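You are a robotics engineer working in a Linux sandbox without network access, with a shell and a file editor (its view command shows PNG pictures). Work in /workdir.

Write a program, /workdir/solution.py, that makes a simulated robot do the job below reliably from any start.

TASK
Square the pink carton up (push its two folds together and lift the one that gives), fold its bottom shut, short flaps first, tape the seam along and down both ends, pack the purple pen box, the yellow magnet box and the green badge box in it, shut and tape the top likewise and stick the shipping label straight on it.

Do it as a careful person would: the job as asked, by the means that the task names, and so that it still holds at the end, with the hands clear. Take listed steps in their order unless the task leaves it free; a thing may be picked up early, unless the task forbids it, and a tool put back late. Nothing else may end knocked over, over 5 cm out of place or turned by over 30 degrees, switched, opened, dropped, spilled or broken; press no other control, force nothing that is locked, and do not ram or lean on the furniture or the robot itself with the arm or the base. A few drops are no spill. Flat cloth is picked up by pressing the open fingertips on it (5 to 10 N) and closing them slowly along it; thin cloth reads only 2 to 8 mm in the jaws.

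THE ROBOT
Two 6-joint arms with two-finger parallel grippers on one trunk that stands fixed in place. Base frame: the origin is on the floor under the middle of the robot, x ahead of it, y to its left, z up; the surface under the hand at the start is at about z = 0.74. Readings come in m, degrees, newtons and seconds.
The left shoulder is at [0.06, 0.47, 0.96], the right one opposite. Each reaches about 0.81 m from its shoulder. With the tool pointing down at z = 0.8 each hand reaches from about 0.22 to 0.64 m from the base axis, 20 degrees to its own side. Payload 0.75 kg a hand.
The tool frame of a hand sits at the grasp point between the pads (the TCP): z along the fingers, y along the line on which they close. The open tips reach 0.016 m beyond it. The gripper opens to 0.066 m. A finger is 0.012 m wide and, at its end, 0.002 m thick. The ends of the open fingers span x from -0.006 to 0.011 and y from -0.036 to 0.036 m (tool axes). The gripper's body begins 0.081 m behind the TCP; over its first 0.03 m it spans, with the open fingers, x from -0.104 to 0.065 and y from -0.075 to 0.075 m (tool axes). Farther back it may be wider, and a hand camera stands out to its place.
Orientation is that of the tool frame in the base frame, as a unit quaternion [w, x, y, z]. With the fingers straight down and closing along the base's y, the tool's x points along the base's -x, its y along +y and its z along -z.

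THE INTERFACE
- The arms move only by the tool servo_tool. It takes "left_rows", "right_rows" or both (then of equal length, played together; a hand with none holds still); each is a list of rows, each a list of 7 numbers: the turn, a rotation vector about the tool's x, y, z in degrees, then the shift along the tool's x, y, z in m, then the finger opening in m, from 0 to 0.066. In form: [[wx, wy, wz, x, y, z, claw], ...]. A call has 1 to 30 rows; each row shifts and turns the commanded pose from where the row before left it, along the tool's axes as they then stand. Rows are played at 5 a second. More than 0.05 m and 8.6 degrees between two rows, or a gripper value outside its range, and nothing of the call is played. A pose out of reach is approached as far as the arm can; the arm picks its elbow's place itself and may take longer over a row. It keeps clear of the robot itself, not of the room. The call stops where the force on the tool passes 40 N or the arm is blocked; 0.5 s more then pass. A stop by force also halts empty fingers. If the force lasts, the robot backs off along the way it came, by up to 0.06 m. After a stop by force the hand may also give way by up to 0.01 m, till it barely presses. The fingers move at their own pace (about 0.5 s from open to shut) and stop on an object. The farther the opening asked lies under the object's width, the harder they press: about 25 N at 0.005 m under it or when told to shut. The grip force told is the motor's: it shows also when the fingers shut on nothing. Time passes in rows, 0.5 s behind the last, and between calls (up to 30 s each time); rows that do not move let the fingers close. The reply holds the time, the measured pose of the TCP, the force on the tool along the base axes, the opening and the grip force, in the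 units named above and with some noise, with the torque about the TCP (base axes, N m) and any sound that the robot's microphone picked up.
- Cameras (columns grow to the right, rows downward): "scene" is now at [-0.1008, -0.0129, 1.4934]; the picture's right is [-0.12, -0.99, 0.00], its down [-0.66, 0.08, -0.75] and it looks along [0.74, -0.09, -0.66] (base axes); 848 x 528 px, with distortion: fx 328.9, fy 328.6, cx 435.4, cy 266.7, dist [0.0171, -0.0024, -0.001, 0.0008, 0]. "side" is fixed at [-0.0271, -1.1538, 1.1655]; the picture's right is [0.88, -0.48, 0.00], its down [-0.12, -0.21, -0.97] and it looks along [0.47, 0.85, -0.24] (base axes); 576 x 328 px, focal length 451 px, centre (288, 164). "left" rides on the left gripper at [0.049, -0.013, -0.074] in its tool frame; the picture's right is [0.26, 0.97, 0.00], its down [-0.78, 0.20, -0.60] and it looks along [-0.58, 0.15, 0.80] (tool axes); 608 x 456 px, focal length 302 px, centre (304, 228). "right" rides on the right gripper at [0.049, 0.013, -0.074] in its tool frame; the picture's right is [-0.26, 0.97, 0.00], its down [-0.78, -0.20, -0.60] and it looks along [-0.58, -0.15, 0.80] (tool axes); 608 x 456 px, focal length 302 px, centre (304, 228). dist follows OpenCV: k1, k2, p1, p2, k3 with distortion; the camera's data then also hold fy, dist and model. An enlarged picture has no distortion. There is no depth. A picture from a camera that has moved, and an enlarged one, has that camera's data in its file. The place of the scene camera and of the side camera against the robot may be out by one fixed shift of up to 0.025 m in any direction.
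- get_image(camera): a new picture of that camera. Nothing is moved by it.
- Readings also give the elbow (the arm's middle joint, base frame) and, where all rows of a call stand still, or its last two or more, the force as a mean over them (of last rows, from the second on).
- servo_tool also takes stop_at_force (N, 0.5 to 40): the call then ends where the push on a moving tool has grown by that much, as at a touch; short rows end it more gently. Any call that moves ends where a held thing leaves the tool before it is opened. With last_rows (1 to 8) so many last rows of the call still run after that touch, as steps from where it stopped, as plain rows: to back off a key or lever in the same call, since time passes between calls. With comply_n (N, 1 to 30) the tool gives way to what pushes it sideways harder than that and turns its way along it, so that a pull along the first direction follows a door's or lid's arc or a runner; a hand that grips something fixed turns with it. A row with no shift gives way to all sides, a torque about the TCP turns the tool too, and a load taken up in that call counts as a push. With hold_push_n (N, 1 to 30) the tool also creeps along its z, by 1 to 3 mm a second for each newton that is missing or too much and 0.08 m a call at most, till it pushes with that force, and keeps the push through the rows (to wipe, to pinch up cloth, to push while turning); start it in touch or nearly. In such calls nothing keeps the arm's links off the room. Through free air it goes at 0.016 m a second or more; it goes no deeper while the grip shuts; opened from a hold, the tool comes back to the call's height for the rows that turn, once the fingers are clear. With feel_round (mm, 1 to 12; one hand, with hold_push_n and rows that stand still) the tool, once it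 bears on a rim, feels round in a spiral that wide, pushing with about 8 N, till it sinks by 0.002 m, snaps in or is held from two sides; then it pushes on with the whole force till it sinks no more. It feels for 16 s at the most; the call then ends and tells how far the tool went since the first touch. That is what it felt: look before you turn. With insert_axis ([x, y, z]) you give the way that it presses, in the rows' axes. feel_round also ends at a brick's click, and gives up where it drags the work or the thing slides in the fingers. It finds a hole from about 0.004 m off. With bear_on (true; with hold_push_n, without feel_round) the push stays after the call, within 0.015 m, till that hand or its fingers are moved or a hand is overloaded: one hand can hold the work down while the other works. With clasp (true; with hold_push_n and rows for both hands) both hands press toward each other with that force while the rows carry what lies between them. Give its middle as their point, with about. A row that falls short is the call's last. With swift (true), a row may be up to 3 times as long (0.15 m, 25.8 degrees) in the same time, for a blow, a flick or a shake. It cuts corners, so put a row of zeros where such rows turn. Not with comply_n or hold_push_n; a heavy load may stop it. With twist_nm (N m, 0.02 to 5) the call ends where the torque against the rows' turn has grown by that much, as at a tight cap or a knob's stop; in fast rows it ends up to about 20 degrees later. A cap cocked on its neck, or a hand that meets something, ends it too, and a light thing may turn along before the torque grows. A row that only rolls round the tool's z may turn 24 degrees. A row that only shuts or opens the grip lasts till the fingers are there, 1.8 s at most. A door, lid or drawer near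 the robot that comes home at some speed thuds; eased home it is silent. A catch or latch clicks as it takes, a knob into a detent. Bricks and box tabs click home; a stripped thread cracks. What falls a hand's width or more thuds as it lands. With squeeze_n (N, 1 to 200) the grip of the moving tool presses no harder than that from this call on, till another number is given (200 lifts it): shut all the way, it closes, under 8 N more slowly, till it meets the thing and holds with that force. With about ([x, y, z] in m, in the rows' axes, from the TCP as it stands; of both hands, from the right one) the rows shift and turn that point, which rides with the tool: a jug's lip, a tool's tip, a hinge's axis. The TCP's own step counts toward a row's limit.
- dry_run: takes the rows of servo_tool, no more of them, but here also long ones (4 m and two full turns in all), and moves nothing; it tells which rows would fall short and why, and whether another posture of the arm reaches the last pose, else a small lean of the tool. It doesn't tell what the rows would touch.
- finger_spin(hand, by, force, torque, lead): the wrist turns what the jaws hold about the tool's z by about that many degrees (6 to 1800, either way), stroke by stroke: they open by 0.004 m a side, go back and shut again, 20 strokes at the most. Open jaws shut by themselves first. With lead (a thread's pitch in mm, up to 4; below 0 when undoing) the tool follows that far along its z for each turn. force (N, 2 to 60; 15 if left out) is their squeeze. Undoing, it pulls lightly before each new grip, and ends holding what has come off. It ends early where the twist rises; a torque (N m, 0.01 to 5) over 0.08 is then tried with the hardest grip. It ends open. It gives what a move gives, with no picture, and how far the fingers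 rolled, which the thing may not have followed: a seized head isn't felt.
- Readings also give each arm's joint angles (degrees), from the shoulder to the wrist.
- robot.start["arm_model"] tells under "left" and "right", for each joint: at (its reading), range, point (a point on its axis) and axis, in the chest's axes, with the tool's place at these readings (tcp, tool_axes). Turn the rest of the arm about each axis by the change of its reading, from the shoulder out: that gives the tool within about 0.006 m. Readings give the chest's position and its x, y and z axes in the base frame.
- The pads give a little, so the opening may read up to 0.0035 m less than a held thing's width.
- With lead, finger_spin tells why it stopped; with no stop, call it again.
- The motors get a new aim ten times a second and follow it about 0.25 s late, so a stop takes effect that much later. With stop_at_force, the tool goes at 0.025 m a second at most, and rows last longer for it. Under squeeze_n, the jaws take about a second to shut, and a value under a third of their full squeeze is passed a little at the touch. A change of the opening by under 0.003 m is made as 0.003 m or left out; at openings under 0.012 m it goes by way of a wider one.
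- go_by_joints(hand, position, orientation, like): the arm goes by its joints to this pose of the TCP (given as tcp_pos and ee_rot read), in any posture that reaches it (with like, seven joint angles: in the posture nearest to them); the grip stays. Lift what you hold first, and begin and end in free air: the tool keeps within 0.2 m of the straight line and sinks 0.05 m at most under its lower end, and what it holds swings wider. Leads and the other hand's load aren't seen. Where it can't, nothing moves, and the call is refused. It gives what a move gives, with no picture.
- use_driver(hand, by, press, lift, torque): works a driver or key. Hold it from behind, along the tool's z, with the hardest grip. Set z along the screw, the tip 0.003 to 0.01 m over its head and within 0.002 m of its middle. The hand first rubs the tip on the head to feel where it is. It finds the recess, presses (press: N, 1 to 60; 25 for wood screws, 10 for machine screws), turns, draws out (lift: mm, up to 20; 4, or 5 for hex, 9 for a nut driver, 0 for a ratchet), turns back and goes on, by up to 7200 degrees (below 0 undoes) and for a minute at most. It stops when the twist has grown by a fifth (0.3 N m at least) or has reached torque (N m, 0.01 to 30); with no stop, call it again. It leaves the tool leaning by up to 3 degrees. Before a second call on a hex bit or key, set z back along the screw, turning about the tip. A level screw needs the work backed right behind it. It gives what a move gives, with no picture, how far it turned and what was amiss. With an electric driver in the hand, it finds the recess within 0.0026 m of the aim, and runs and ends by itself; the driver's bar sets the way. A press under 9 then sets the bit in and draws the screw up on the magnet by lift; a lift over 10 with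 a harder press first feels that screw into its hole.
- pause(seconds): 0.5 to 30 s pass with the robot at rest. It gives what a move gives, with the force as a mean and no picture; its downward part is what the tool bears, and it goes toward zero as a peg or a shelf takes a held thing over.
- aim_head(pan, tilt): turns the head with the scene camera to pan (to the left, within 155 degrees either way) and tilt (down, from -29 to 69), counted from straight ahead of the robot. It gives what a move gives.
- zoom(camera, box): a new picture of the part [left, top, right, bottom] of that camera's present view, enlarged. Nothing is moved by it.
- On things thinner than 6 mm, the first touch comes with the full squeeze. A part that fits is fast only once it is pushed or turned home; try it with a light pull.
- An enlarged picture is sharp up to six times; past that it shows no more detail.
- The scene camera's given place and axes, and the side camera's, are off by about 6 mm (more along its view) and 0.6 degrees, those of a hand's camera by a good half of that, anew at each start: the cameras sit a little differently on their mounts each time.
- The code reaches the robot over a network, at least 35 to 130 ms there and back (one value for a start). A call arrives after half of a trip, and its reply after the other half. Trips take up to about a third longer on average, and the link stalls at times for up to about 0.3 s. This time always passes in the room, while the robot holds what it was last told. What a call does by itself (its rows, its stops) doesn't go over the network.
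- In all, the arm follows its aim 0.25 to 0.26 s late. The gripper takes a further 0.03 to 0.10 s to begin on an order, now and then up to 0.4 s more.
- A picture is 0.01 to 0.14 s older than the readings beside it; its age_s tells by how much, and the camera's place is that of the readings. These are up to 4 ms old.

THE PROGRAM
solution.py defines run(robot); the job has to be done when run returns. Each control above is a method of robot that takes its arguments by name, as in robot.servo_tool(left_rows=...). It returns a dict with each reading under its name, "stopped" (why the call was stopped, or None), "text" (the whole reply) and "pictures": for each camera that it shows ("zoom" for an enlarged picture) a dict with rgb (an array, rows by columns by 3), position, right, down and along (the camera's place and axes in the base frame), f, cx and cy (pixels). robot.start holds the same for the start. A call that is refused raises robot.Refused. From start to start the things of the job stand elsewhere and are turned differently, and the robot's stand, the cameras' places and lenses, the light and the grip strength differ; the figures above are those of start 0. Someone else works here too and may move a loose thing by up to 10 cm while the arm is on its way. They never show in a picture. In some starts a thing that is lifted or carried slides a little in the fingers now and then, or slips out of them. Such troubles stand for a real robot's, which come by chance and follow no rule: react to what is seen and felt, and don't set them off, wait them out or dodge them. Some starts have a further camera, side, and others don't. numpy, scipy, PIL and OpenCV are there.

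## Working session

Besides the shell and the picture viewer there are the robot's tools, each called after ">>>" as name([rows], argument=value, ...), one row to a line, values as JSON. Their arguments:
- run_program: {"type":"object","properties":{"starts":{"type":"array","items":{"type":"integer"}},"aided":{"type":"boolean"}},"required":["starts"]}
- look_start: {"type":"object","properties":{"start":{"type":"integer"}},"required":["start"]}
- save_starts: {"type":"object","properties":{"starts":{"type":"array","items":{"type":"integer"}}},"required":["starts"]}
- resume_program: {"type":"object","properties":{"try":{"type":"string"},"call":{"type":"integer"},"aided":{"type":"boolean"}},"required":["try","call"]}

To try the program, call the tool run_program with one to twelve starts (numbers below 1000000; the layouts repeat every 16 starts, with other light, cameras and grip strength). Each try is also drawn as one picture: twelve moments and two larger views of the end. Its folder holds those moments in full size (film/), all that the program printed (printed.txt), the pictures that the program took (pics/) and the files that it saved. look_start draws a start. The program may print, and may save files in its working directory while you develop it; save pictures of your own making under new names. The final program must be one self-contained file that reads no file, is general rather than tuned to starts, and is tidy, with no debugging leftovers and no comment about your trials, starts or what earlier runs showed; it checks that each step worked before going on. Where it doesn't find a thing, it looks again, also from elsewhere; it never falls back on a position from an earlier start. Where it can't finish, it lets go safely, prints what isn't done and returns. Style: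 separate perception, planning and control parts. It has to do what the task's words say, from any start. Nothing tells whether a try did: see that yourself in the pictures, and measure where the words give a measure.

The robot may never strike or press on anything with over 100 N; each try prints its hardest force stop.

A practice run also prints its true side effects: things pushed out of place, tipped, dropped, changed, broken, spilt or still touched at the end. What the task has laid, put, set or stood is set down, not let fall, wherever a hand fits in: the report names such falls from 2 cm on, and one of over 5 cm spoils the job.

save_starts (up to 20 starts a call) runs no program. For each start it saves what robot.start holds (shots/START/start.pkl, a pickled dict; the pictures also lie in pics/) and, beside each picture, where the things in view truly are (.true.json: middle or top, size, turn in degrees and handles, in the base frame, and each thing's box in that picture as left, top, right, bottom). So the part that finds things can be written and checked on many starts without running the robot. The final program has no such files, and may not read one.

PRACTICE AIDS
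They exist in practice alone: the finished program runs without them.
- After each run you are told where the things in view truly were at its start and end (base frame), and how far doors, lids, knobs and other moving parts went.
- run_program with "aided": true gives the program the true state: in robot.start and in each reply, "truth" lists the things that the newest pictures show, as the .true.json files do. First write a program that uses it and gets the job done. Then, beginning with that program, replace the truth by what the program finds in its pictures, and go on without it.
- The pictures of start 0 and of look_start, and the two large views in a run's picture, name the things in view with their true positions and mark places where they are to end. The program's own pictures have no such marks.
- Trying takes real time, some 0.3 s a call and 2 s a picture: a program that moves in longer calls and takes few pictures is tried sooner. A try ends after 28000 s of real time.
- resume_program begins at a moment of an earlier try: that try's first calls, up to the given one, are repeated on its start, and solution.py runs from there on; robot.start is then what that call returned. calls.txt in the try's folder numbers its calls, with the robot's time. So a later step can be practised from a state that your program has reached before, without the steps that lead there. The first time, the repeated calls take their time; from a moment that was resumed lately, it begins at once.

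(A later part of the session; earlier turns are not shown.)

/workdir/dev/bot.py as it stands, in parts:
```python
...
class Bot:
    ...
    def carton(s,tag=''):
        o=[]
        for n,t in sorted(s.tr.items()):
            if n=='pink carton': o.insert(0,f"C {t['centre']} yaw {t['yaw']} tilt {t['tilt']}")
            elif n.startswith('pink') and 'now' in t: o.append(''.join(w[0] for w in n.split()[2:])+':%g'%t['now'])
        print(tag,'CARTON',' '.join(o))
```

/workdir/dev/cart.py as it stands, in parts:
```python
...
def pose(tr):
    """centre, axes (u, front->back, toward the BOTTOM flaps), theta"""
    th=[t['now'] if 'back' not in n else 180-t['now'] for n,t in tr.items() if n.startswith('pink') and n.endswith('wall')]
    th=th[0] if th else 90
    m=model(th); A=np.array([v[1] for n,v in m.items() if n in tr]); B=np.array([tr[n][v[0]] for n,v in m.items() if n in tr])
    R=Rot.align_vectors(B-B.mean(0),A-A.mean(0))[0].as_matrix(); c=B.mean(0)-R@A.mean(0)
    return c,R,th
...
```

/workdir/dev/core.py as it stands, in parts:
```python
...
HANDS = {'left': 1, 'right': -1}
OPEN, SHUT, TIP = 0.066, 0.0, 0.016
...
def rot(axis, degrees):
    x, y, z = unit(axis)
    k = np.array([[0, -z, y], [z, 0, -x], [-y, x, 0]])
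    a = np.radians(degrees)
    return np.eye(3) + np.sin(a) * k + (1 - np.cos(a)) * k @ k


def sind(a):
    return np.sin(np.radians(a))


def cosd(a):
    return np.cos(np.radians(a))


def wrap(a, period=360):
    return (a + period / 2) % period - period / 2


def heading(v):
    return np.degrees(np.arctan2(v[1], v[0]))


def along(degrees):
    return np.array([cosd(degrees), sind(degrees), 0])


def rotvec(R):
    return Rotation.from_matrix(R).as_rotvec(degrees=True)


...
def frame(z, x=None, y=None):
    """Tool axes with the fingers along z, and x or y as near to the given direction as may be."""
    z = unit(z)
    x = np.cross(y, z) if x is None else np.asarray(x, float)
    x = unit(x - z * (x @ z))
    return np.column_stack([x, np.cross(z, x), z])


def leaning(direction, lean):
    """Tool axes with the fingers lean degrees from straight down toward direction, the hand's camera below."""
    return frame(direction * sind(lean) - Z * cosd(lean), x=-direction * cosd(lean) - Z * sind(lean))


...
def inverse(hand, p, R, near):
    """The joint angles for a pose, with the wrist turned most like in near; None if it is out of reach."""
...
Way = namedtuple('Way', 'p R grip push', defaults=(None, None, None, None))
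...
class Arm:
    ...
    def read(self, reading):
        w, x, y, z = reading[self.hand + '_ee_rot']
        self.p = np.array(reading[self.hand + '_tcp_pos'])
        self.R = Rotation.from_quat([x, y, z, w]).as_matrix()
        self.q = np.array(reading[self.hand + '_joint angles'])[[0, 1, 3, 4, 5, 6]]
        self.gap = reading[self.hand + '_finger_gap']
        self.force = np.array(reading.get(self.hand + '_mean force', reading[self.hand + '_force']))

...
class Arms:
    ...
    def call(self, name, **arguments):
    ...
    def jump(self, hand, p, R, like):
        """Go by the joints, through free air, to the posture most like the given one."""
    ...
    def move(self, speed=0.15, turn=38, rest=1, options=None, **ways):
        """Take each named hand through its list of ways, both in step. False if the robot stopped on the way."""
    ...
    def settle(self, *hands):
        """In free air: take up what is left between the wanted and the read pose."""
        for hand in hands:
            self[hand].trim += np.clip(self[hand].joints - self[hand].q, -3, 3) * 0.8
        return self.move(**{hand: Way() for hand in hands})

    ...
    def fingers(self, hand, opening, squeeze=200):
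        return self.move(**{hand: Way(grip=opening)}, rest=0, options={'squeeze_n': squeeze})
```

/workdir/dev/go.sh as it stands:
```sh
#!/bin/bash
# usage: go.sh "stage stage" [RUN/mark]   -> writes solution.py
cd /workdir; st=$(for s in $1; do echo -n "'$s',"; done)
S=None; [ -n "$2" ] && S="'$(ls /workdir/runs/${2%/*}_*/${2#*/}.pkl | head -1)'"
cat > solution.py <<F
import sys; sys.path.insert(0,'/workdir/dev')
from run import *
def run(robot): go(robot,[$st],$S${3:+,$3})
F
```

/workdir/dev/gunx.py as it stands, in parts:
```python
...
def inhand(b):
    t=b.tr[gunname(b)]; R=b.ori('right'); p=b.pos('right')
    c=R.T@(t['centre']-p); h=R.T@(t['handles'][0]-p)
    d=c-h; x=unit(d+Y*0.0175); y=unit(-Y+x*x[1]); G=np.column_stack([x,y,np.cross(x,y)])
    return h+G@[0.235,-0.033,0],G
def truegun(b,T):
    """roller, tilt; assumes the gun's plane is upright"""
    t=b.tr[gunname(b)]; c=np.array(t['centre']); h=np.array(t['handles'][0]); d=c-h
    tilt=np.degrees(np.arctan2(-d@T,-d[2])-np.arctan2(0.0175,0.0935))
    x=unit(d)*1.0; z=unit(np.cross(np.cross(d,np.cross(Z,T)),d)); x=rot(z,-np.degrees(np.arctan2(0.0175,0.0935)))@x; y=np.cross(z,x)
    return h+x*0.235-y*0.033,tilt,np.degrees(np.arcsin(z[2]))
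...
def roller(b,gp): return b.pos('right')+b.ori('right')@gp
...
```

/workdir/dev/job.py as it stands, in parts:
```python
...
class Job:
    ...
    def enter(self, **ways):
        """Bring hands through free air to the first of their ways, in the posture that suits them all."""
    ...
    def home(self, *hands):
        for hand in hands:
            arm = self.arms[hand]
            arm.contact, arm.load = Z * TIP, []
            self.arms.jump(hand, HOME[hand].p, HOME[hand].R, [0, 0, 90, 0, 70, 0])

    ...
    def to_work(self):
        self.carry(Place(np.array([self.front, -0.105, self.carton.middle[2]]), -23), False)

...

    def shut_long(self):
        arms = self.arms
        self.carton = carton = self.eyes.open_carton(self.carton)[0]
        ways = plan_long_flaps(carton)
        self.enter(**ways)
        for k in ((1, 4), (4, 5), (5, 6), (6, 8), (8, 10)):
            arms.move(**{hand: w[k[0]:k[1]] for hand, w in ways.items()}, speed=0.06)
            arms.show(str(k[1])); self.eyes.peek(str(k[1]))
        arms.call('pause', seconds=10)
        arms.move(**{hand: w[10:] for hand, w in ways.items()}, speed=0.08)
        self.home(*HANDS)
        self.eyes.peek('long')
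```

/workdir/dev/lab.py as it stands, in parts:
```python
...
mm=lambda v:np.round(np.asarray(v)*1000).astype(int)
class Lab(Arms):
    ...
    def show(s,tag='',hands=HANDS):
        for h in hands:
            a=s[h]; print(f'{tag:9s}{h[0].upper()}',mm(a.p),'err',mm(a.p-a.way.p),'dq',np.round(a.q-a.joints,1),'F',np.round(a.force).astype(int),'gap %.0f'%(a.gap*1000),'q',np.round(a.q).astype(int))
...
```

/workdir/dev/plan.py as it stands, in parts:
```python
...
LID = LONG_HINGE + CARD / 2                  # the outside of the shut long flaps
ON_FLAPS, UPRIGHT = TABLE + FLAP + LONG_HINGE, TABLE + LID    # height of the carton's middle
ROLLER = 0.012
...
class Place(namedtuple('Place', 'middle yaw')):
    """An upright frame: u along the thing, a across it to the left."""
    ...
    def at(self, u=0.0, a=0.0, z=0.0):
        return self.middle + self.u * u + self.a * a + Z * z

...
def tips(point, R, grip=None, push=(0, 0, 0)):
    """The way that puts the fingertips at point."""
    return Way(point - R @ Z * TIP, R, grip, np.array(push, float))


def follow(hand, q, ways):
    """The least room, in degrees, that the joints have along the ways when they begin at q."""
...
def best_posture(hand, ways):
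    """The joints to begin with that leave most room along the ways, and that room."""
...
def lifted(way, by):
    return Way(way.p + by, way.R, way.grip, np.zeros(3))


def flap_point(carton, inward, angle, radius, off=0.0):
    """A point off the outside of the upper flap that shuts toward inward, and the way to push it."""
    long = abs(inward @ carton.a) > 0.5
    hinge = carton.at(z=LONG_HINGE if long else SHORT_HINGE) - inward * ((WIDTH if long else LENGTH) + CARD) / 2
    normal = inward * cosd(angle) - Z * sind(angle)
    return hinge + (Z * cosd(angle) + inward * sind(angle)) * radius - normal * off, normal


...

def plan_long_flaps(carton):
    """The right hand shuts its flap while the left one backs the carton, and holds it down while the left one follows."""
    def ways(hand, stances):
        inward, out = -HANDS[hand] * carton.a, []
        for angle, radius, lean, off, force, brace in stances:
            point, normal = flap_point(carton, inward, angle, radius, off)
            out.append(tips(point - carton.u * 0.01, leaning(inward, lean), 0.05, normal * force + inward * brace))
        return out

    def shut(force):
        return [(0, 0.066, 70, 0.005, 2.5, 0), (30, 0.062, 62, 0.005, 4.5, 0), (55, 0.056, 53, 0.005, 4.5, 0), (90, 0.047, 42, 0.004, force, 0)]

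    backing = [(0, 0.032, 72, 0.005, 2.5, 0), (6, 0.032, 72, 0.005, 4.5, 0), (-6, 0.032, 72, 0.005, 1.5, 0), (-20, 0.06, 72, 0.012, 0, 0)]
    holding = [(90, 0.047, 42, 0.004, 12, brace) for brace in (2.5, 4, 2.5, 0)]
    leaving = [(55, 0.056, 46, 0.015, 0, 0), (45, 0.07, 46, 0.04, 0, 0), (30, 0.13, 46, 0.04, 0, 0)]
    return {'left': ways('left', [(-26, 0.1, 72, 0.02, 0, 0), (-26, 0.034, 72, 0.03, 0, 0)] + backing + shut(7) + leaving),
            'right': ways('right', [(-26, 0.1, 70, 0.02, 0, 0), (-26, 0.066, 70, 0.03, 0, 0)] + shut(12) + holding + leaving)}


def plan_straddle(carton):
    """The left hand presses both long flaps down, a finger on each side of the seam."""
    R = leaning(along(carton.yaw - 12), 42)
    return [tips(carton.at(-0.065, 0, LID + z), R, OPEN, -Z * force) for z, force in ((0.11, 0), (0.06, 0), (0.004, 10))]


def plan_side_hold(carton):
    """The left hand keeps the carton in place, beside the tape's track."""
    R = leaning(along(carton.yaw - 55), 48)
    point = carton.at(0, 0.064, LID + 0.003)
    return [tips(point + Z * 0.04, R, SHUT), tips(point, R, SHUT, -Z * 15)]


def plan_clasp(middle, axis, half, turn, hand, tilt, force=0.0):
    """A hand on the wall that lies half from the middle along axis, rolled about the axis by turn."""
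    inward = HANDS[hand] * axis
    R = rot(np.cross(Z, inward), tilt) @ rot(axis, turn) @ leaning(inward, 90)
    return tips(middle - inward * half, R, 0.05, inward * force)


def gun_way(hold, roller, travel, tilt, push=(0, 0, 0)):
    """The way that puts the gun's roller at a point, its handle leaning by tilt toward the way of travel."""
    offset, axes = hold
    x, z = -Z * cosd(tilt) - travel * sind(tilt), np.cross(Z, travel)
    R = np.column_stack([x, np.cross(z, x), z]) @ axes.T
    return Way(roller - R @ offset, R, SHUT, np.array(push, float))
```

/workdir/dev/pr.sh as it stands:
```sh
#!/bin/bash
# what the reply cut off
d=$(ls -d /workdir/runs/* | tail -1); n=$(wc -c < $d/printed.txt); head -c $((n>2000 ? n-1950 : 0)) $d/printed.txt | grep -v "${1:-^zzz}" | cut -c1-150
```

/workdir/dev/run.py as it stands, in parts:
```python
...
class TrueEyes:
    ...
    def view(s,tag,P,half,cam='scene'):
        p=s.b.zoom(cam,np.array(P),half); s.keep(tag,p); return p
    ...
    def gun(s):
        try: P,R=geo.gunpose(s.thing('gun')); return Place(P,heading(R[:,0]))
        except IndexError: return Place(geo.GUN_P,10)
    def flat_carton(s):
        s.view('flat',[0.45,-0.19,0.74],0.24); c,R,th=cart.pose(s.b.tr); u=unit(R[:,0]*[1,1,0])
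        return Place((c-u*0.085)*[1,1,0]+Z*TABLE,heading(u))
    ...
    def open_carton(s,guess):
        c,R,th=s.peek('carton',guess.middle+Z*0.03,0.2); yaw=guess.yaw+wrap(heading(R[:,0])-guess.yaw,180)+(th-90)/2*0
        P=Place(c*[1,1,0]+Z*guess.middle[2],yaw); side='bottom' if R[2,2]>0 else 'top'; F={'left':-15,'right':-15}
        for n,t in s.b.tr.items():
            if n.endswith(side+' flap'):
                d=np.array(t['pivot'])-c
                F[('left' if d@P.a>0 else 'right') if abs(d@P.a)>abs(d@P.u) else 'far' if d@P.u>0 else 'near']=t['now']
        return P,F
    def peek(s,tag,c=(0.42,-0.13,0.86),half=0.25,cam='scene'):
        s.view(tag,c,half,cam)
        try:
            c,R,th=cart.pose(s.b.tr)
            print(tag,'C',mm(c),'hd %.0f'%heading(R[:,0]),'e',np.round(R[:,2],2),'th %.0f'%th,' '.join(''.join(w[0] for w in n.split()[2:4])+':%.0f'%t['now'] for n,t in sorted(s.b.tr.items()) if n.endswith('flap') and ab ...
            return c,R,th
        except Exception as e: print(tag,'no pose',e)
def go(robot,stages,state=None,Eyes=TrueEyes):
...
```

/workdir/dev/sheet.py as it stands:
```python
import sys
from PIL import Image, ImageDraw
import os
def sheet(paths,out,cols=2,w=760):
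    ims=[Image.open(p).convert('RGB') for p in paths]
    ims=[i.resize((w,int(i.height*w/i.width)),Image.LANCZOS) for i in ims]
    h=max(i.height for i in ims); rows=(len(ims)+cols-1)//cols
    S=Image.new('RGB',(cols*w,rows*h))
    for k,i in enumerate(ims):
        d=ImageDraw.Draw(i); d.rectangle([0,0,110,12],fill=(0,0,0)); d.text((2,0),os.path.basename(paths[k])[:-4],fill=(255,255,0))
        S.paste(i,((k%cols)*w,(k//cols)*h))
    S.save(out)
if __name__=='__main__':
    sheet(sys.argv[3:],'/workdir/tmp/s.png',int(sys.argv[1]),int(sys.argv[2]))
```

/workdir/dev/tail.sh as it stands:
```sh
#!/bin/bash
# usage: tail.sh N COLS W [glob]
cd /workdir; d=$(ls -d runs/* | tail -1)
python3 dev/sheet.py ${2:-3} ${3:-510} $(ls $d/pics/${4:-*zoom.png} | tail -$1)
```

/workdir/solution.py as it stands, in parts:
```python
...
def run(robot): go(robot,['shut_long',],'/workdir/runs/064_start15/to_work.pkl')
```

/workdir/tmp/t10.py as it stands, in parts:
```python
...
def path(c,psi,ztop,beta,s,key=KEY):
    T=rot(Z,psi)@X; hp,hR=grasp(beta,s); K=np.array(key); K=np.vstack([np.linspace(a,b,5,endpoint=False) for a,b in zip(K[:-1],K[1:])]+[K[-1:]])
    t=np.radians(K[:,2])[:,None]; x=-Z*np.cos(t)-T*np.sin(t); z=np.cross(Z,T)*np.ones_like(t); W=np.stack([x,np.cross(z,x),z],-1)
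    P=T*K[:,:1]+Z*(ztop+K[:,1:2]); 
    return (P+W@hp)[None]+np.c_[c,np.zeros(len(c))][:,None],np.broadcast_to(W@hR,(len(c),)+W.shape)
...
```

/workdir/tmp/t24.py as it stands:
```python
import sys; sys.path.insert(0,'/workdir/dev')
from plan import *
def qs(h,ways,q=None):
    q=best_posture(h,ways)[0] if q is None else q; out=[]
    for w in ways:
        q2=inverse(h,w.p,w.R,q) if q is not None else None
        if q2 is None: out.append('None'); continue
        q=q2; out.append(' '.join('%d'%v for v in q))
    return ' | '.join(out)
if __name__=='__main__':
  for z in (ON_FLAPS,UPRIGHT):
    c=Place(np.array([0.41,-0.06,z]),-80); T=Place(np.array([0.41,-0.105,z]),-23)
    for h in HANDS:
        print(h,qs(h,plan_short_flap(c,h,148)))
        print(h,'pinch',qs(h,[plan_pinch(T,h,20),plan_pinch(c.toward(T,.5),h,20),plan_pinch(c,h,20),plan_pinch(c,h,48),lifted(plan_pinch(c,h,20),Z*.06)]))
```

```bash
cd /workdir; for i in $(seq 0 15); do ls shots/$i/pics | grep -c side.png; done | tr '\n' ' '; python3 - <<'F'
s=open('dev/plan.py').read()
a=s.index('def plan_long_flaps'); b=s.index('def plan_clasp')
s=s[:a]+'''def plan_long_flaps(carton):
    """The right hand shuts its flap while the left one backs the carton, and holds it down while the left one follows."""
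    def ways(hand, stances):
        inward, out = -HANDS[hand] * carton.a, []
        for angle, radius, lean, off, force, brace in stances:
            point, normal = flap_point(carton, inward, angle, radius, off)
            swing, shift = (np.interp(angle, (30, 90), (4, 14)), -0.015) if hand == 'left' else (0, 0.012)
            out.append(tips(point + carton.u * shift, leaning(rot(Z, swing) @ inward, lean), 0.04, normal * force + inward * brace))
        return out

    def shut(force):
        return [(0, 0.066, 70, 0.005, 2.5, 0), (30, 0.062, 62, 0.005, 4.5, 0), (55, 0.056, 55, 0.005, 4.5, 0), (90, 0.047, 45, 0.004, force, 0)]

    backing = [(0, 0.032, 72, 0.005, 2.5, 0), (6, 0.032, 72, 0.005, 4.5, 0), (-6, 0.032, 72, 0.005, 1.5, 0), (-20, 0.06, 72, 0.012, 0, 0)]
    holding = [(90, 0.047, 45, 0.004, 12, brace) for brace in (2.5, 4, 2.5, 0)]
    left = ways('left', [(-26, 0.1, 72, 0.02, 0, 0), (-26, 0.034, 72, 0.03, 0, 0)] + backing + shut(7) + [(60, 0.056, 55, 0.012, 0, 0)])
    right = ways('right', [(-26, 0.1, 70, 0.02, 0, 0), (-26, 0.066, 70, 0.03, 0, 0)] + shut(12) + holding)
    return {'left': left + plan_straddle(carton), 'right': right}


def plan_straddle(carton):
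    """The left hand presses both long flaps down, a finger on each side of the seam."""
    def stance(u, a, z, swing, lean, force=0):
        return tips(carton.at(u, a, LID + z), leaning(along(carton.yaw - swing), lean), OPEN, -Z * force)
    return [stance(-0.04, 0.06, 0.075, 60, 52), stance(-0.075, 0.01, 0.075, 10, 50), stance(-0.075, 0.006, 0.035, 10, 50, 1),
            stance(-0.075, 0, 0.004, 10, 50, 11)]


def plan_side_hold(carton):
    """The left hand keeps the carton in place, beside the tape's track."""
    def stance(u, a, z, swing, lean, grip, force=0):
        return tips(carton.at(u, a, LID + z), leaning(along(carton.yaw - swing), lean), grip, -Z * force)
    return [stance(-0.075, 0, 0.025, 10, 50, 0.02), stance(-0.06, 0.066, 0.03, 35, 44, 0.012), stance(-0.01, 0.066, 0.025, 62, 48, 0.012),
            stance(-0.01, 0.066, 0.003, 62, 48, 0.012, 13)]


'''+s[b:]
a=s.index('def gun_way')
s=s[:a]+'''GUN_GRIP, GUN_MASS, GUN_WEIGHT = np.array([-0.2, 0.033, -0.004]), np.array([-0.12, 0.045, 0]), 4.5
GUN_FLEX = 8.5    # degrees by which the handle yields in the fingers, per N m
GRIP_AXES = frame([cosd(92), 0, -sind(92)], x=X)
Hold = namedtuple('Hold', 'roller axes')
Hold.__doc__ = """The gun's roller and its axes (x from the handle to the roller, y toward the blade) in the tool's axes."""


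def plan_gun_lift(gun):
    """From above the lying gun to its handle, and on till it stands upright on its roller."""
    lying = rot(Z, gun.yaw)
    grip = Way(gun.middle + lying @ GUN_GRIP, lying @ rot(X, 8) @ GRIP_AXES, 0.05, np.zeros(3))
    end, raised = -Z * 0.026, []
    for roll, pitch, yaw, up in ((18, 10, -10, 0), (40, 16, -25, 0), (70, 24, -40, 0.001), (88, 30, -48, 0.003), (90, 35, -52, 0.07)):
        R = rot(Z, yaw) @ lying @ rot(Y, pitch) @ rot(X, roll)
        raised.append(Way(gun.middle + end + Z * (up + ROLLER * sind(roll)) + R @ (GUN_GRIP - end), R @ GRIP_AXES, SHUT, np.zeros(3)))
    return [lifted(grip, Z * 0.12), lifted(grip, Z * 0.035), grip], raised


def gun_flex(axes, push):
    """The turn of the gun in the fingers, in its own axes, under its weight and a push of its roller."""
    torque = np.cross(GUN_MASS - GUN_GRIP, axes.T @ -Z * GUN_WEIGHT) + np.cross(-GUN_GRIP, axes.T @ -np.asarray(push, float))
    return rot(Z, GUN_FLEX * torque[2])


def gun_axes(travel, tilt):
    """The gun upright, its handle leaning by tilt toward the way of travel."""
    return frame(np.cross(Z, travel), x=-Z * cosd(tilt) - travel * sind(tilt))


def gun_way(hold, roller, travel, tilt, push=(0, 0, 0)):
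    """The way that puts the gun's roller at a point."""
    axes = gun_axes(travel, tilt)
    R = axes @ gun_flex(axes, push).T @ hold.axes.T
    return Way(roller + axes @ GUN_GRIP - R @ (hold.roller + hold.axes @ GUN_GRIP), R, SHUT, np.array(push, float))


def gun_hold(p, R, roller, axes):
    """The hold on a gun that is seen at roller with axes, hanging free from a tool at p, R."""
    unloaded = axes @ gun_flex(axes, (0, 0, 0)).T
    return Hold(R.T @ (roller + (axes - unloaded) @ GUN_GRIP - p), R.T @ unloaded)


def held_gun(hold, p, R, push=(0, 0, 0)):
    """The roller and the axes of the gun in a tool at p, R."""
    unloaded = R @ hold.axes
    axes = unloaded @ gun_flex(unloaded, push)
    return p + R @ hold.roller + (unloaded - axes) @ GUN_GRIP, axes


def plan_tape(carton, hold, u, z, tilt, along_push=0.0, down=0.0, a=0.0):
    return gun_way(hold, carton.at(u, a, LID + z), -carton.u, tilt, carton.u * along_push - Z * down)
'''
open('dev/plan.py','w').write(s)
s=open('dev/job.py').read()
a=s.index('    def shut_long')
s=s[:a]+'''    def shut_long(self):
        arms = self.arms
        self.carton = carton = self.eyes.open_carton(self.carton)[0]
        ways = plan_long_flaps(carton)
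        self.enter(**ways)
        arms.move(**{hand: w[1:10] for hand, w in ways.items()}, speed=0.06)
        arms.show('long'); self.eyes.peek('long')
        arms.call('pause', seconds=5)
        arms.move(left=ways['left'][10:13], speed=0.1)
        arms.settle('left')
        arms.move(left=ways['left'][13:], speed=0.05)
        held = arms['right'].way
        arms.move(right=[lifted(held, Z * 0.01), lifted(held, Z * 0.1 - carton.a * 0.06)])
        self.home('right')
        arms.show('straddle', ['left']); self.eyes.peek('straddle')

    def take_gun(self):
        arms, right = self.arms, self.arms['right']
        self.gun = self.eyes.gun()
        down, up = plan_gun_lift(self.gun)
        arms.jump('right', down[0].p, down[0].R, [-11, 10, 105, -170, -60, -10])
        arms.move(right=down[:2])
        arms.settle('right')
        arms.move(right=down[2], speed=0.05)
        arms.fingers('right', SHUT)
        arms.show('grip', ['right'])
        self.hold = Hold(GRIP_AXES.T @ -GUN_GRIP, GRIP_AXES.T)
        arms.move(right=up[:-1], speed=0.1, turn=25, rest=0)
        right.contact, right.load = self.hold.roller, [(self.hold.roller + self.hold.axes @ GUN_MASS, -Z * GUN_WEIGHT)]
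        arms.move(right=[up[-1], gun_way(self.hold, np.array([0.56, -0.4, 0.95]), along(145), 25),
                         plan_tape(self.carton, self.hold, 0.17, 0.04, 0, a=-0.1), plan_tape(self.carton, self.hold, 0.16, 0.03, 0)])
        arms.settle('right')
        self.sight_gun()

    def sight_gun(self):
        right = self.arms['right']
        before = self.hold
        self.hold = gun_hold(right.p, right.R, *self.eyes.held_gun(*held_gun(self.hold, right.p, right.R)))
        right.contact = self.hold.roller
        print('   hold', np.round((self.hold.roller - before.roller) * 1000), np.round(rotvec(self.hold.axes @ before.axes.T), 1))
'''
open('dev/job.py','w').write(s)
s=open('dev/run.py').read()
s=s.replace("    def flat_carton","""    def held_gun(s,roller,axes):
        s.view('gun',roller+Z*0.08,0.2); gp,gR=gunx.inhand(s.b); r=s.b['right']; return r.p+r.R@gp,r.R@gR
    def flat_carton""")
open('dev/run.py','w').write(s)
F
cat > tmp/t26.py <<'F'
import sys; sys.path.insert(0,'/workdir/dev'); sys.path.insert(0,'/workdir/tmp')
from t24 import *
hold=Hold(GRIP_AXES.T @ -GUN_GRIP, GRIP_AXES.T); gun=Place(np.array([.642,-.541,.769]),10)
for x in (.40,.425):
  for z in (ON_FLAPS,UPRIGHT):
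    c=Place(np.array([x,-0.105,z]),-23); w=plan_long_flaps(c)
    print(x,z,[round(best_posture(h,w[h])[1]) for h in HANDS],round(best_posture('left',w['left']+plan_side_hold(c))[1]))
    d,u=plan_gun_lift(gun); T=[plan_tape(c,hold,*s) for s in ((.17,.04,0),(.136,-.038,-25,-5,1),(.137,.012,-5),(.11,.012,30,0,6),(0,.012,40,0,6),(-.12,.012,50,0,6),(-.15,.01,58),(-.136,-.055,58,5),(-.136,-.055,33,5))]
    W=d+u+[gun_way(hold,np.array([.56,-.4,.95]),along(145),25)]+T
    q=inverse('right',d[0].p,d[0].R,np.array([-11,10,105,-170,-60,-10])); print('  room',follow('right',q,W)); 
    if x==.4: print(qs('right',W,q)); print(np.round(T[-2].p,3))
F
python3 tmp/t26.py
```

```text
1 1 1 1 1 1 1 1 1 1 1 1 1 1 1 1 0.4 0.8765 [13, 24] 12
  room 2.0864794686766572
-14 16 103 -172 -65 -27 | -14 25 107 -171 -52 -29 | -14 30 107 -171 -46 -30 | -14 31 96 -164 -68 -20 | -19 33 95 -140 -76 -17 | -25 35 106 -105 -79 -25 | -25 38 115 -81 -84 -34 | -23 25 118 -75 -81 -20 | -9 2 110 -78 -68 37 | 13 21 78 -80 -54 75 | 10 35 77 -73 -59 94 | 14 20 86 -75 -55 72 | 29 3 112 -59 -46 22 | 52 -6 127 -27 -35 -13 | 82 -4 129 23 -38 -64 | 91 1 127 33 -45 -86 | 89 10 132 24 -56 -81 | 75 0 133 10 -45 -50
[0.136 0.011 1.009]
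0.4 0.7935 [-19, 15] -19
  room 2.0864794686766572
-14 16 103 -172 -65 -27 | -14 25 107 -171 -52 -29 | -14 30 107 -171 -46 -30 | -14 31 96 -164 -68 -20 | -19 33 95 -140 -76 -17 | -25 35 106 -105 -79 -25 | -25 38 115 -81 -84 -34 | -23 25 118 -75 -81 -20 | -9 2 110 -78 -68 37 | 13 26 87 -71 -58 59 | 10 43 80 -67 -63 82 | 14 27 92 -66 -59 57 | 29 12 119 -49 -55 6 | 52 4 133 -20 -52 -23 | 82 8 134 17 -55 -56 | 91 14 131 26 -59 -75 | 89 26 132 21 -70 -74 | 75 14 136 8 -63 -46
[0.136 0.011 0.926]
0.425 0.8765 [16, 26] 13
  room 2.0864794686766572
0.425 0.7935 [-5, 18] -10
  room 2.0864794686766572
```

```bash
cd /workdir; cat >> dev/run.py <<'F'
def gsee(j,tag,at=0.1,cam='side',half=0.13):
    b=j.arms; c=j.carton; r=b['right']; B=np.array([c.u,c.a,Z])
    j.eyes.view(tag,c.at(at,0,0.05),half,cam)
    try:
        cc,R,th=cart.pose(b.tr); P,tl,ro=gunx.truegun(b,-c.u); cc=cc+Z*LID
        print(tag,'true',mm(B@(P-cc)),'model',mm(B@(held_gun(j.hold,r.p,r.R,r.way.push)[0]-cc)),'err',mm(B@(r.tip-r.way.p-r.way.R@r.contact)),'F',np.round(B@r.force).astype(int),'tilt %.0f roll %.0f'%(tl,ro),'mv',mm(B@(cc-c.middle))[:2],'hd %.0f'%(wrap(heading(R[:,0])-c.yaw,180)),'gap %.0f'%(r.gap*1000))
    except Exception as e: print(tag,'?',e)
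F
cat > solution.py <<'F'
import sys; sys.path.insert(0,'/workdir/dev')
from run import *
def w1(j):
    b=j.arms; j.carton=j.eyes.open_carton(j.carton)[0]; T=lambda *a,**k: plan_tape(j.carton,j.hold,*a,**k)
    b.move(right=[T(.16,.0,-25),T(.152,-.038,-25)]); b.settle('right'); gsee(j,'hover')
    b.move(right=T(.136,-.038,-25),speed=0.04); gsee(j,'touch')
    for N in (2,4,6):
        b.move(right=T(.136,-.038,-25,-N,N/4),speed=0.04,rest=2); gsee(j,'N%d'%N)
def run(robot): go(robot,['shut_long','take_gun',w1],'/workdir/runs/064_start15/to_work.pkl')
F
```

```text
(no output)
```

>>> resume_program(try="064_start15", call=140, aided=true)

```text
start 15: the program ran to its end; ended at 307 s after 26 calls; force stops 0; side effects: order carton back bottom is still touched; order gun is still touched; picture: runs/066_start15/film.png
truly, at the start (base frame, m): pink carton middle [0.47, -0.105, 0.742], turned -90.0 degrees; purple pen box middle [0.453, 0.189, 0.755], turned 16.0 degrees; pink carton inside top [0.425, -0.105, 0.828], turned -90.0 degrees; yellow magnet box middle [0.379, 0.06, 0.756], turned 91.0 degrees; green badge box middle [0.477, 0.059, 0.758], turned 7.0 degrees; shipping label middle [0.6, 0.12, 0.815], turned -90.0 degrees; pink carton back bottom flap middle [0.376, -0.275, 0.752], turned to 0.0 degrees (shut 90.0, open 0.0); pink carton front bottom flap middle [0.376, -0.105, 0.742], turned to 0.0 degrees (shut 90.0, open 0.0); pink carton left bottom flap middle [0.38, -0.07, 0.749], turned to 0.0 degrees (shut 90.0, open 0.0); pink carton back wall middle [0.47, -0.275, 0.752], turned to 178.0 degrees (shut 90.0, open 0.0); pink carton right bottom flap middle [0.38, -0.31, 0.745], turned to -0.0 degrees (shut 90.0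, open 0.0); pink carton left wall middle [0.47, -0.07, 0.749], turned to 2.0 degrees (shut 90.0, open 0.0); pink carton right wall middle [0.47, -0.31, 0.745], turned to 2.0 degrees (shut 90.0, open 0.0); pink carton back top flap middle [0.564, -0.275, 0.752], turned to 0.0 degrees (shut 90.0, open 0.0); pink carton front top flap middle [0.564, -0.105, 0.742], turned to 0.0 degrees (shut 90.0, open 0.0); pink carton left top flap middle [0.56, -0.07, 0.749], turned to 0.0 degrees (shut 90.0, open 0.0)
truly, at the end (base frame, m): pink carton middle [0.379, -0.237, 0.876], turned -1.0 degrees; purple pen box middle [0.463, 0.272, 0.755], turned -14.0 degrees; pink carton inside top [0.38, -0.151, 0.921], turned -1.0 degrees; yellow magnet box middle [0.462, 0.373, 0.756], turned 167.0 degrees; green badge box middle [0.382, 0.427, 0.758], turned -13.0 degrees; shipping label middle [0.6, 0.12, 0.815], turned -90.0 degrees; pink carton left bottom flap middle [0.302, -0.15, 0.922], turned to 91.0 degrees (shut 90.0, open 0.0); pink carton back bottom flap middle [0.382, -0.107, 0.927], turned to 90.4 degrees (shut 90.0, open 0.0); teal tape gun middle [0.59, -0.192, 1.104], turned 82.0 degrees; pink carton back wall middle [0.383, -0.064, 0.876], turned to 90.6 degrees (shut 90.0, open 0.0); pink carton left wall middle [0.259, -0.149, 0.876], turned to 89.4 degrees (shut 90.0, open 0.0); pink carton front bottom flap middle [0.38, -0.203, 0.953], turned to 53.4 degrees (shut 90.0, open 0.0); pink carton right bottom flap middle [0.46, -0.151, 0.92], turned to 93.7 degrees (shut 90.0, open 0.0); pink carton left top flap middle [0.259, -0.149, 0.786], turned to -0.0 degrees (shut 90.0, open 0.0); pink carton back top flap middle [0.383, -0.066, 0.783], turned to 3.0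 degrees (shut 90.0, open 0.0); pink carton right wall middle [0.503, -0.152, 0.876], turned to 89.4 degrees (shut 90.0, open 0.0)
truly, parts that move: pink carton back bottom flap turns from 90 (shut) to 0 (open) degrees: 0 at the start, -14.9 to 90.4 on the way, 90.4 at the end; pink carton front bottom flap turns from 90 (shut) to 0 (open) degrees: 0 at the start, -13.5 to 90.4 on the way, 53.4 at the end; pink carton left bottom flap turns from 90 (shut) to 0 (open) degrees: 0 at the start, 0 to 92 on the way, 91 at the end; pink carton back wall turns from 90 (shut) to 0 (open) degrees: 178 at the start, 89.1 to 178 on the way, 90.6 at the end; pink carton right bottom flap turns from 90 (shut) to 0 (open) degrees: -0 at the start, -0 to 94.2 on the way, 93.7 at the end; pink carton left wall turns from 90 (shut) to 0 (open) degrees: 2 at the start, 2 to 90.9 on the way, 89.4 at the end; pink carton right wall turns from 90 (shut) to 0 (open) degrees: 2 at the start, 2 to 90.9 on the way, 89.4 at the end; pink carton back top flap turns from 90 (shut) to 0 (open) degrees: 0 at the start, -0.2 to 3.8 on the way, 3 at the end
carton C [ 399 -107  876] hd -23 e [ 0. -0.  1.] th 90 fb:-14 lb:83 rb:94
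   room left 13
   room right 24
long     L [421 -34 930] err [ 19  19 -13] dq [-2.2  0.4  1.1 -1.6 -0.2 -0.3] F [0 7 5] gap 40 q [ 44  40  65  42  54 -72]
long     R [ 386 -158  939] err [-3  1 -4] dq [ 0.4  0.5 -0.2 -1.6  0.5  0.2] F [-3 -3 11] gap 40 q [ 34   5 120  56  28 -79]
long C [ 399 -136  875] hd -16 e [-0.   -0.01  1.  ] th 91 bb:3 fb:90 ft:14 lb:90 rb:94
straddle L [306 -79 943] err [-13  -8  -2] dq [ 1.2  0.3 -0.4  0.9 -0.5  0.9] F [ 1 -1 14] gap 66 q [ 75  30  83 -53  38  78]
straddle C [ 381 -151  876] hd -1 e [0. 0. 1.] th 89 bb:90 bt:3 fb:54 ft:2 lb:91 rb:94
MARK shut_long call 155 t 285.6
grip     R [ 439 -544  764] err [-1 -1 -1] dq [-0.1  0.3 -0.1  0.1 -0.1 -0.3] F [1 0 3] gap 22 q [ -14   31  108 -171  -47  -31]
   hold [-4.  5. 11.] [-0.  -6.6  1.7]
MARK take_gun call 164 t 306.4
carton C [ 381 -151  876] hd -1 e [ 0. -0.  1.] th 89 bb:90 bt:3 fb:53 lb:91 rb:94
TROUBLE w1 the right arm does not reach [ 0.653 -0.138  1.095]
trouble C [ 381 -151  876] hd -1 e [ 0. -0.  1.] th 89 bb:90 bt:3 fb:53 lb:91 rb:94
```

```bash
cd /workdir; dev/pr.sh; dev/tail.sh 9 3 480
```

```text
(no output)
```

View /workdir/tmp/s.png

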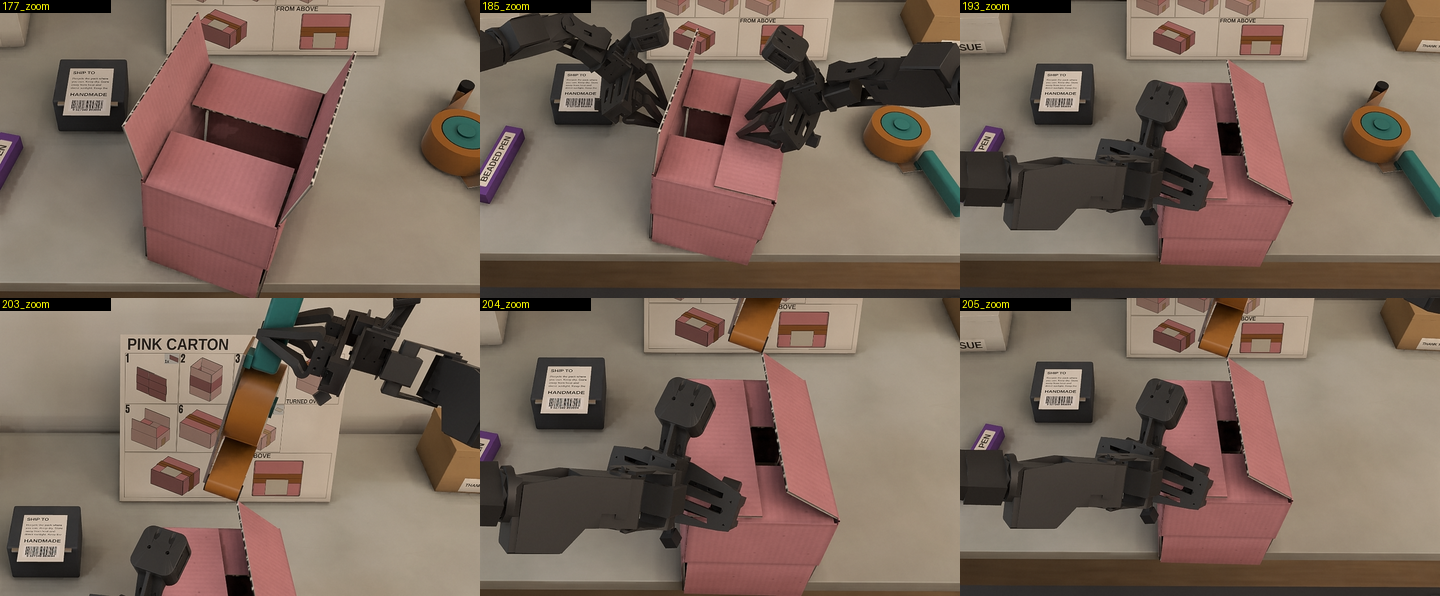

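```bash
cd /workdir; python3 - <<'F'
s=open('dev/plan.py').read()
s=s.replace("""    def shut(force):
        return [(0, 0.066, 70, 0.005, 2.5, 0), (30, 0.062, 62, 0.005, 4.5, 0), (55, 0.056, 55, 0.005, 4.5, 0), (90, 0.047, 45, 0.004, force, 0)]
""","""    def shut(lean, force):
        return [(0, 0.067, 70, 0.005, 2.5, 0), (30, 0.065, 62, 0.005, 4.5, 0), (55, 0.058, lean + 12, 0.005, 4.5, 0),
                (90, 0.047, lean, 0.004, force, 0)]
""").replace("holding = [(90, 0.047, 45, 0.004, 12, brace)","holding = [(90, 0.047, 22, 0.002, 13, brace)").replace("shut(7)","shut(45, 7)").replace("shut(12)","shut(26, 13)")
open('dev/plan.py','w').write(s)
s=open('dev/job.py').read()
s=s.replace("""        arms.move(**{hand: w[1:10] for hand, w in ways.items()}, speed=0.06)
        arms.show('long'); self.eyes.peek('long')
""","""        for first, last in ((1, 6), (6, 7), (7, 8), (8, 10)):
            arms.move(**{hand: w[first:last] for hand, w in ways.items()}, speed=0.06)
            arms.show('long'); self.eyes.peek('long')
""")
open('dev/job.py','w').write(s)
F
dev/go.sh "shut_long" 064/to_work
```

```text
(no output)
```

>>> resume_program(try="064_start15", call=140, aided=true)

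```text
start 15: the program ran to its end; ended at 288 s after 20 calls; force stops 0; side effects: order carton back bottom is still touched; order carton front bottom is still touched; picture: runs/067_start15/film.png
truly, at the start (base frame, m): pink carton middle [0.47, -0.105, 0.742], turned -90.0 degrees; purple pen box middle [0.453, 0.189, 0.755], turned 16.0 degrees; pink carton inside top [0.425, -0.105, 0.828], turned -90.0 degrees; yellow magnet box middle [0.379, 0.06, 0.756], turned 91.0 degrees; green badge box middle [0.477, 0.059, 0.758], turned 7.0 degrees; shipping label middle [0.6, 0.12, 0.815], turned -90.0 degrees; pink carton back bottom flap middle [0.376, -0.275, 0.752], turned to 0.0 degrees (shut 90.0, open 0.0); pink carton front bottom flap middle [0.376, -0.105, 0.742], turned to 0.0 degrees (shut 90.0, open 0.0); pink carton left bottom flap middle [0.38, -0.07, 0.749], turned to 0.0 degrees (shut 90.0, open 0.0); pink carton back wall middle [0.47, -0.275, 0.752], turned to 178.0 degrees (shut 90.0, open 0.0); pink carton right bottom flap middle [0.38, -0.31, 0.745], turned to -0.0 degrees (shut 90.0, open 0.0); pink carton left wall middle [0.47, -0.07, 0.749], turned to 2.0 degrees (shut 90.0, open 0.0); pink carton right wall middle [0.47, -0.31, 0.745], turned to 2.0 degrees (shut 90.0, open 0.0); pink carton back top flap middle [0.564, -0.275, 0.752], turned to 0.0 degrees (shut 90.0, open 0.0); pink carton front top flap middle [0.564, -0.105, 0.742], turned to 0.0 degrees (shut 90.0, open 0.0); pink carton left top flap middle [0.56, -0.07, 0.749], turned to 0.0 degrees (shut 90.0, open 0.0)
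truly, at the end (base frame, m): pink carton middle [0.378, -0.199, 0.876], turned -18.0 degrees; purple pen box middle [0.463, 0.272, 0.755], turned -14.0 degrees; pink carton inside top [0.404, -0.116, 0.921], turned -18.0 degrees; yellow magnet box middle [0.462, 0.373, 0.756], turned 167.0 degrees; green badge box middle [0.382, 0.427, 0.758], turned -13.0 degrees; shipping label middle [0.6, 0.12, 0.815], turned -90.0 degrees; pink carton left bottom flap middle [0.328, -0.091, 0.923], turned to 90.0 degrees (shut 90.0, open 0.0); pink carton left wall middle [0.287, -0.079, 0.876], turned to 90.9 degrees (shut 90.0, open 0.0); pink carton back bottom flap middle [0.415, -0.074, 0.927], turned to 90.3 degrees (shut 90.0, open 0.0); pink carton front bottom flap middle [0.391, -0.158, 0.93], turned to 86.0 degrees (shut 90.0, open 0.0); pink carton back wall middle [0.428, -0.033, 0.876], turned to 89.1 degrees (shut 90.0, open 0.0); pink carton left top flap middle [0.287, -0.079, 0.786], turned to -0.0 degrees (shut 90.0, open 0.0); pink carton right bottom flap middle [0.478, -0.14, 0.92], turned to 94.1 degrees (shut 90.0, open 0.0); pink carton back top flap middle [0.428, -0.034, 0.783], turned to 1.5 degrees (shut 90.0, open 0.0); pink carton front top flap middle [0.379, -0.196, 0.783], turned to 3.9 degrees (shut 90.0, open 0.0); pink carton right wall middle [0.519, -0.153, 0.876], turned to 90.9 degrees (shut 90.0, open 0.0)
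truly, parts that move: pink carton back bottom flap turns from 90 (shut) to 0 (open) degrees: 0 at the start, -14.9 to 90.3 on the way, 90.3 at the end; pink carton front bottom flap turns from 90 (shut) to 0 (open) degrees: 0 at the start, -13.5 to 90.3 on the way, 86 at the end; pink carton left bottom flap turns from 90 (shut) to 0 (open) degrees: 0 at the start, 0 to 90 on the way, 90 at the end; pink carton back wall turns from 90 (shut) to 0 (open) degrees: 178 at the start, 89.1 to 178 on the way, 89.1 at the end; pink carton right bottom flap turns from 90 (shut) to 0 (open) degrees: -0 at the start, -0 to 94.2 on the way, 94.1 at the end; pink carton left wall turns from 90 (shut) to 0 (open) degrees: 2 at the start, 2 to 90.9 on the way, 90.9 at the end; pink carton right wall turns from 90 (shut) to 0 (open) degrees: 2 at the start, 2 to 90.9 on the way, 90.9 at the end; pink carton back top flap turns from 90 (shut) to 0 (open) degrees: 0 at the start, 0 to 1.6 on the way, 1.5 at the end
carton C [ 399 -107  876] hd -23 e [ 0. -0.  1.] th 90 fb:-14 lb:83 rb:94
   room left 13
   room right 23
long     L [435  24 979] err [-1  1 -7] dq [-0.1  0.5  0.3 -0.1  0.1  0.2] F [ 2 -2 -1] gap 40 q [  31   39   73   77   72 -107]
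long     R [ 393 -161  942] err [ 2 -6 -5] dq [-0.4  0.2  0.3 -1.3  0.1 -0.2] F [ 0 -1  8] gap 40 q [ 38   9 106  16  44 -39]
long C [ 403 -119  876] hd -18 e [0. 0. 1.] th 90 bb:-10 fb:90 ft:6 lb:90 rb:94
long     L [417  -9 996] err [-9 -6 -4] dq [ 1.1  0.2  0.3 -0.3 -0.2  0.4] F [-1  3 -2] gap 40 q [  36   38   70   74   70 -102]
long     R [ 395 -159  942] err [ 3 -5 -3] dq [-0.3  0.2  0.2 -1.3 -0.   0.2] F [ 1 -4  9] gap 40 q [ 39  11 102  12  49 -35]
long C [ 403 -117  876] hd -18 e [-0.  0.  1.] th 90 bb:-5 fb:90 ft:5 lb:90 rb:94
long     L [401 -38 993] err [-12  -5  -2] dq [ 1.2 -0.6  1.2 -0.1 -0.4  0.1] F [-1  6  2] gap 40 q [ 41  39  64  65  66 -92]
long     R [ 395 -159  942] err [ 3 -5 -3] dq [-0.3  0.3 -0.1 -1.4  0.3  0.4] F [ 0 -7  9] gap 41 q [ 39  11 102  12  49 -35]
long C [ 403 -117  876] hd -18 e [-0.  0.  1.] th 90 bb:22 fb:90 ft:5 lb:90 rb:94
long     L [396 -56 949] err [-6 -3  5] dq [ 0.6 -0.7  0.4  0.  -0.2  0.4] F [0 0 9] gap 40 q [ 47  39  64  44  54 -71]
long     R [ 395 -158  942] err [ 3 -4 -3] dq [-0.3  0.4 -0.1 -1.2  0.1  0.1] F [3 1 8] gap 40 q [ 39  11 102  12  49 -35]
long C [ 404 -116  876] hd -18 e [ 0. -0.  1.] th 90 bb:77 fb:90 ft:4 lb:90 rb:94
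straddle L [317 -74 949] err [-2 -3  5] dq [ 0.4 -0.2 -0.3 -0.2  0.1 -0.4] F [ 0  1 18] gap 66 q [ 74  30  83 -54  38  76]
straddle C [ 403 -116  876] hd -18 e [ 0. -0.  1.] th 91 bb:90 fb:86 ft:4 lb:90 rb:94
MARK shut_long call 160 t 288.2
```

```bash
cd /workdir; python3 - <<'F'
s=open('dev/plan.py').read()
a=s.index('def plan_long_flaps'); b=s.index('def plan_straddle')
s=s[:a]+'''def plan_long_flap(carton, hand, stances):
    inward, ways = -HANDS[hand] * carton.a, []
    for angle, radius, lean, off, force in stances:
        point, normal = flap_point(carton, inward, angle, radius, off)
        swing = np.interp(angle, (30, 90), (4, 14)) if hand == 'left' else 0
        ways.append(tips(point - carton.u * 0.005, leaning(rot(Z, swing) @ inward, lean), 0.04, normal * force))
    return ways


def plan_first_flap(carton):
    """The right hand shuts its long flap; the left one backs the carton, low on the other flap so that this stays up."""
    return {'right': plan_long_flap(carton, 'right', [(-26, 0.1, 70, 0.02, 0), (-26, 0.063, 70, 0.03, 0), (0, 0.063, 70, 0.005, 2.5),
                                                      (30, 0.062, 60, 0.005, 4.5), (55, 0.06, 45, 0.004, 4.5), (90, 0.058, 29, 0.003, 13)]),
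            'left': plan_long_flap(carton, 'left', [(-26, 0.1, 72, 0.02, 0), (-26, 0.034, 72, 0.03, 0), (0, 0.032, 72, 0.005, 2.5),
                                                    (5, 0.032, 72, 0.005, 4), (-6, 0.032, 72, 0.005, 1), (-20, 0.04, 72, 0.02, 0)])}


def plan_second_flap(carton):
    return plan_long_flap(carton, 'left', [(-20, 0.07, 70, 0.015, 0), (0, 0.069, 70, 0.006, 1.5), (30, 0.067, 63, 0.005, 4),
                                           (55, 0.063, 57, 0.005, 4.5), (90, 0.058, 52, 0.004, 7), (60, 0.06, 55, 0.012, 0)])


'''+s[b:]
s=s.replace("stance(-0.075, 0, 0.004, 10, 50, 11)","stance(-0.075, 0, 0.004, 10, 50, 11)")
open('dev/plan.py','w').write(s)
s=open('dev/job.py').read()
a=s.index('    def shut_long'); b=s.index('    def take_gun')
s=s[:a]+'''    def shut_long(self):
        arms = self.arms
        self.carton = self.eyes.open_carton(self.carton)[0]
        first = plan_first_flap(self.carton)
        self.enter(right=first['right'], left=first['left'] + plan_second_flap(self.carton) + plan_straddle(self.carton))
        arms.move(**first, speed=0.06)
        self.carton = carton = self.eyes.open_carton(self.carton)[0]
        second, held = plan_second_flap(carton), arms['right'].way
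        arms.move(left=second[:-1], right=[held._replace(push=held.push + carton.a * brace) for brace in (0, 1.5, 3.5, 2, 0)], speed=0.05)
        arms.show('long')
        arms.call('pause', seconds=5)
        self.carton = carton = self.eyes.open_carton(self.carton)[0]
        straddle = plan_straddle(carton)
        arms.move(left=second[-1:] + straddle[:2], speed=0.1)
        arms.settle('left')
        arms.move(left=straddle[2:], speed=0.05)
        arms.move(right=[lifted(held, Z * 0.01), lifted(held, Z * 0.1 - carton.a * 0.06)])
        self.home('right')
        arms.show('straddle', ['left']); self.eyes.peek('straddle')

'''+s[b:]
open('dev/job.py','w').write(s)
F
cat > solution.py <<'F'
import sys; sys.path.insert(0,'/workdir/dev')
from run import *
def w1(j):
    b=j.arms; j.carton=j.eyes.open_carton(j.carton)[0]; T=lambda *a,**k: plan_tape(j.carton,j.hold,*a,**k)
    b.move(right=[T(.16,.0,-20),T(.152,-.038,-20)]); b.settle('right'); gsee(j,'hover')
    b.move(right=T(.136,-.038,-20),speed=0.04); gsee(j,'touch')
    for N in (2,4,6):
        b.move(right=T(.136,-.038,-20,-N,N/4),speed=0.04,rest=2); gsee(j,'N%d'%N)
def run(robot): go(robot,['shut_long','take_gun',w1],'/workdir/runs/064_start15/to_work.pkl')
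F
```

```text
(no output)
```

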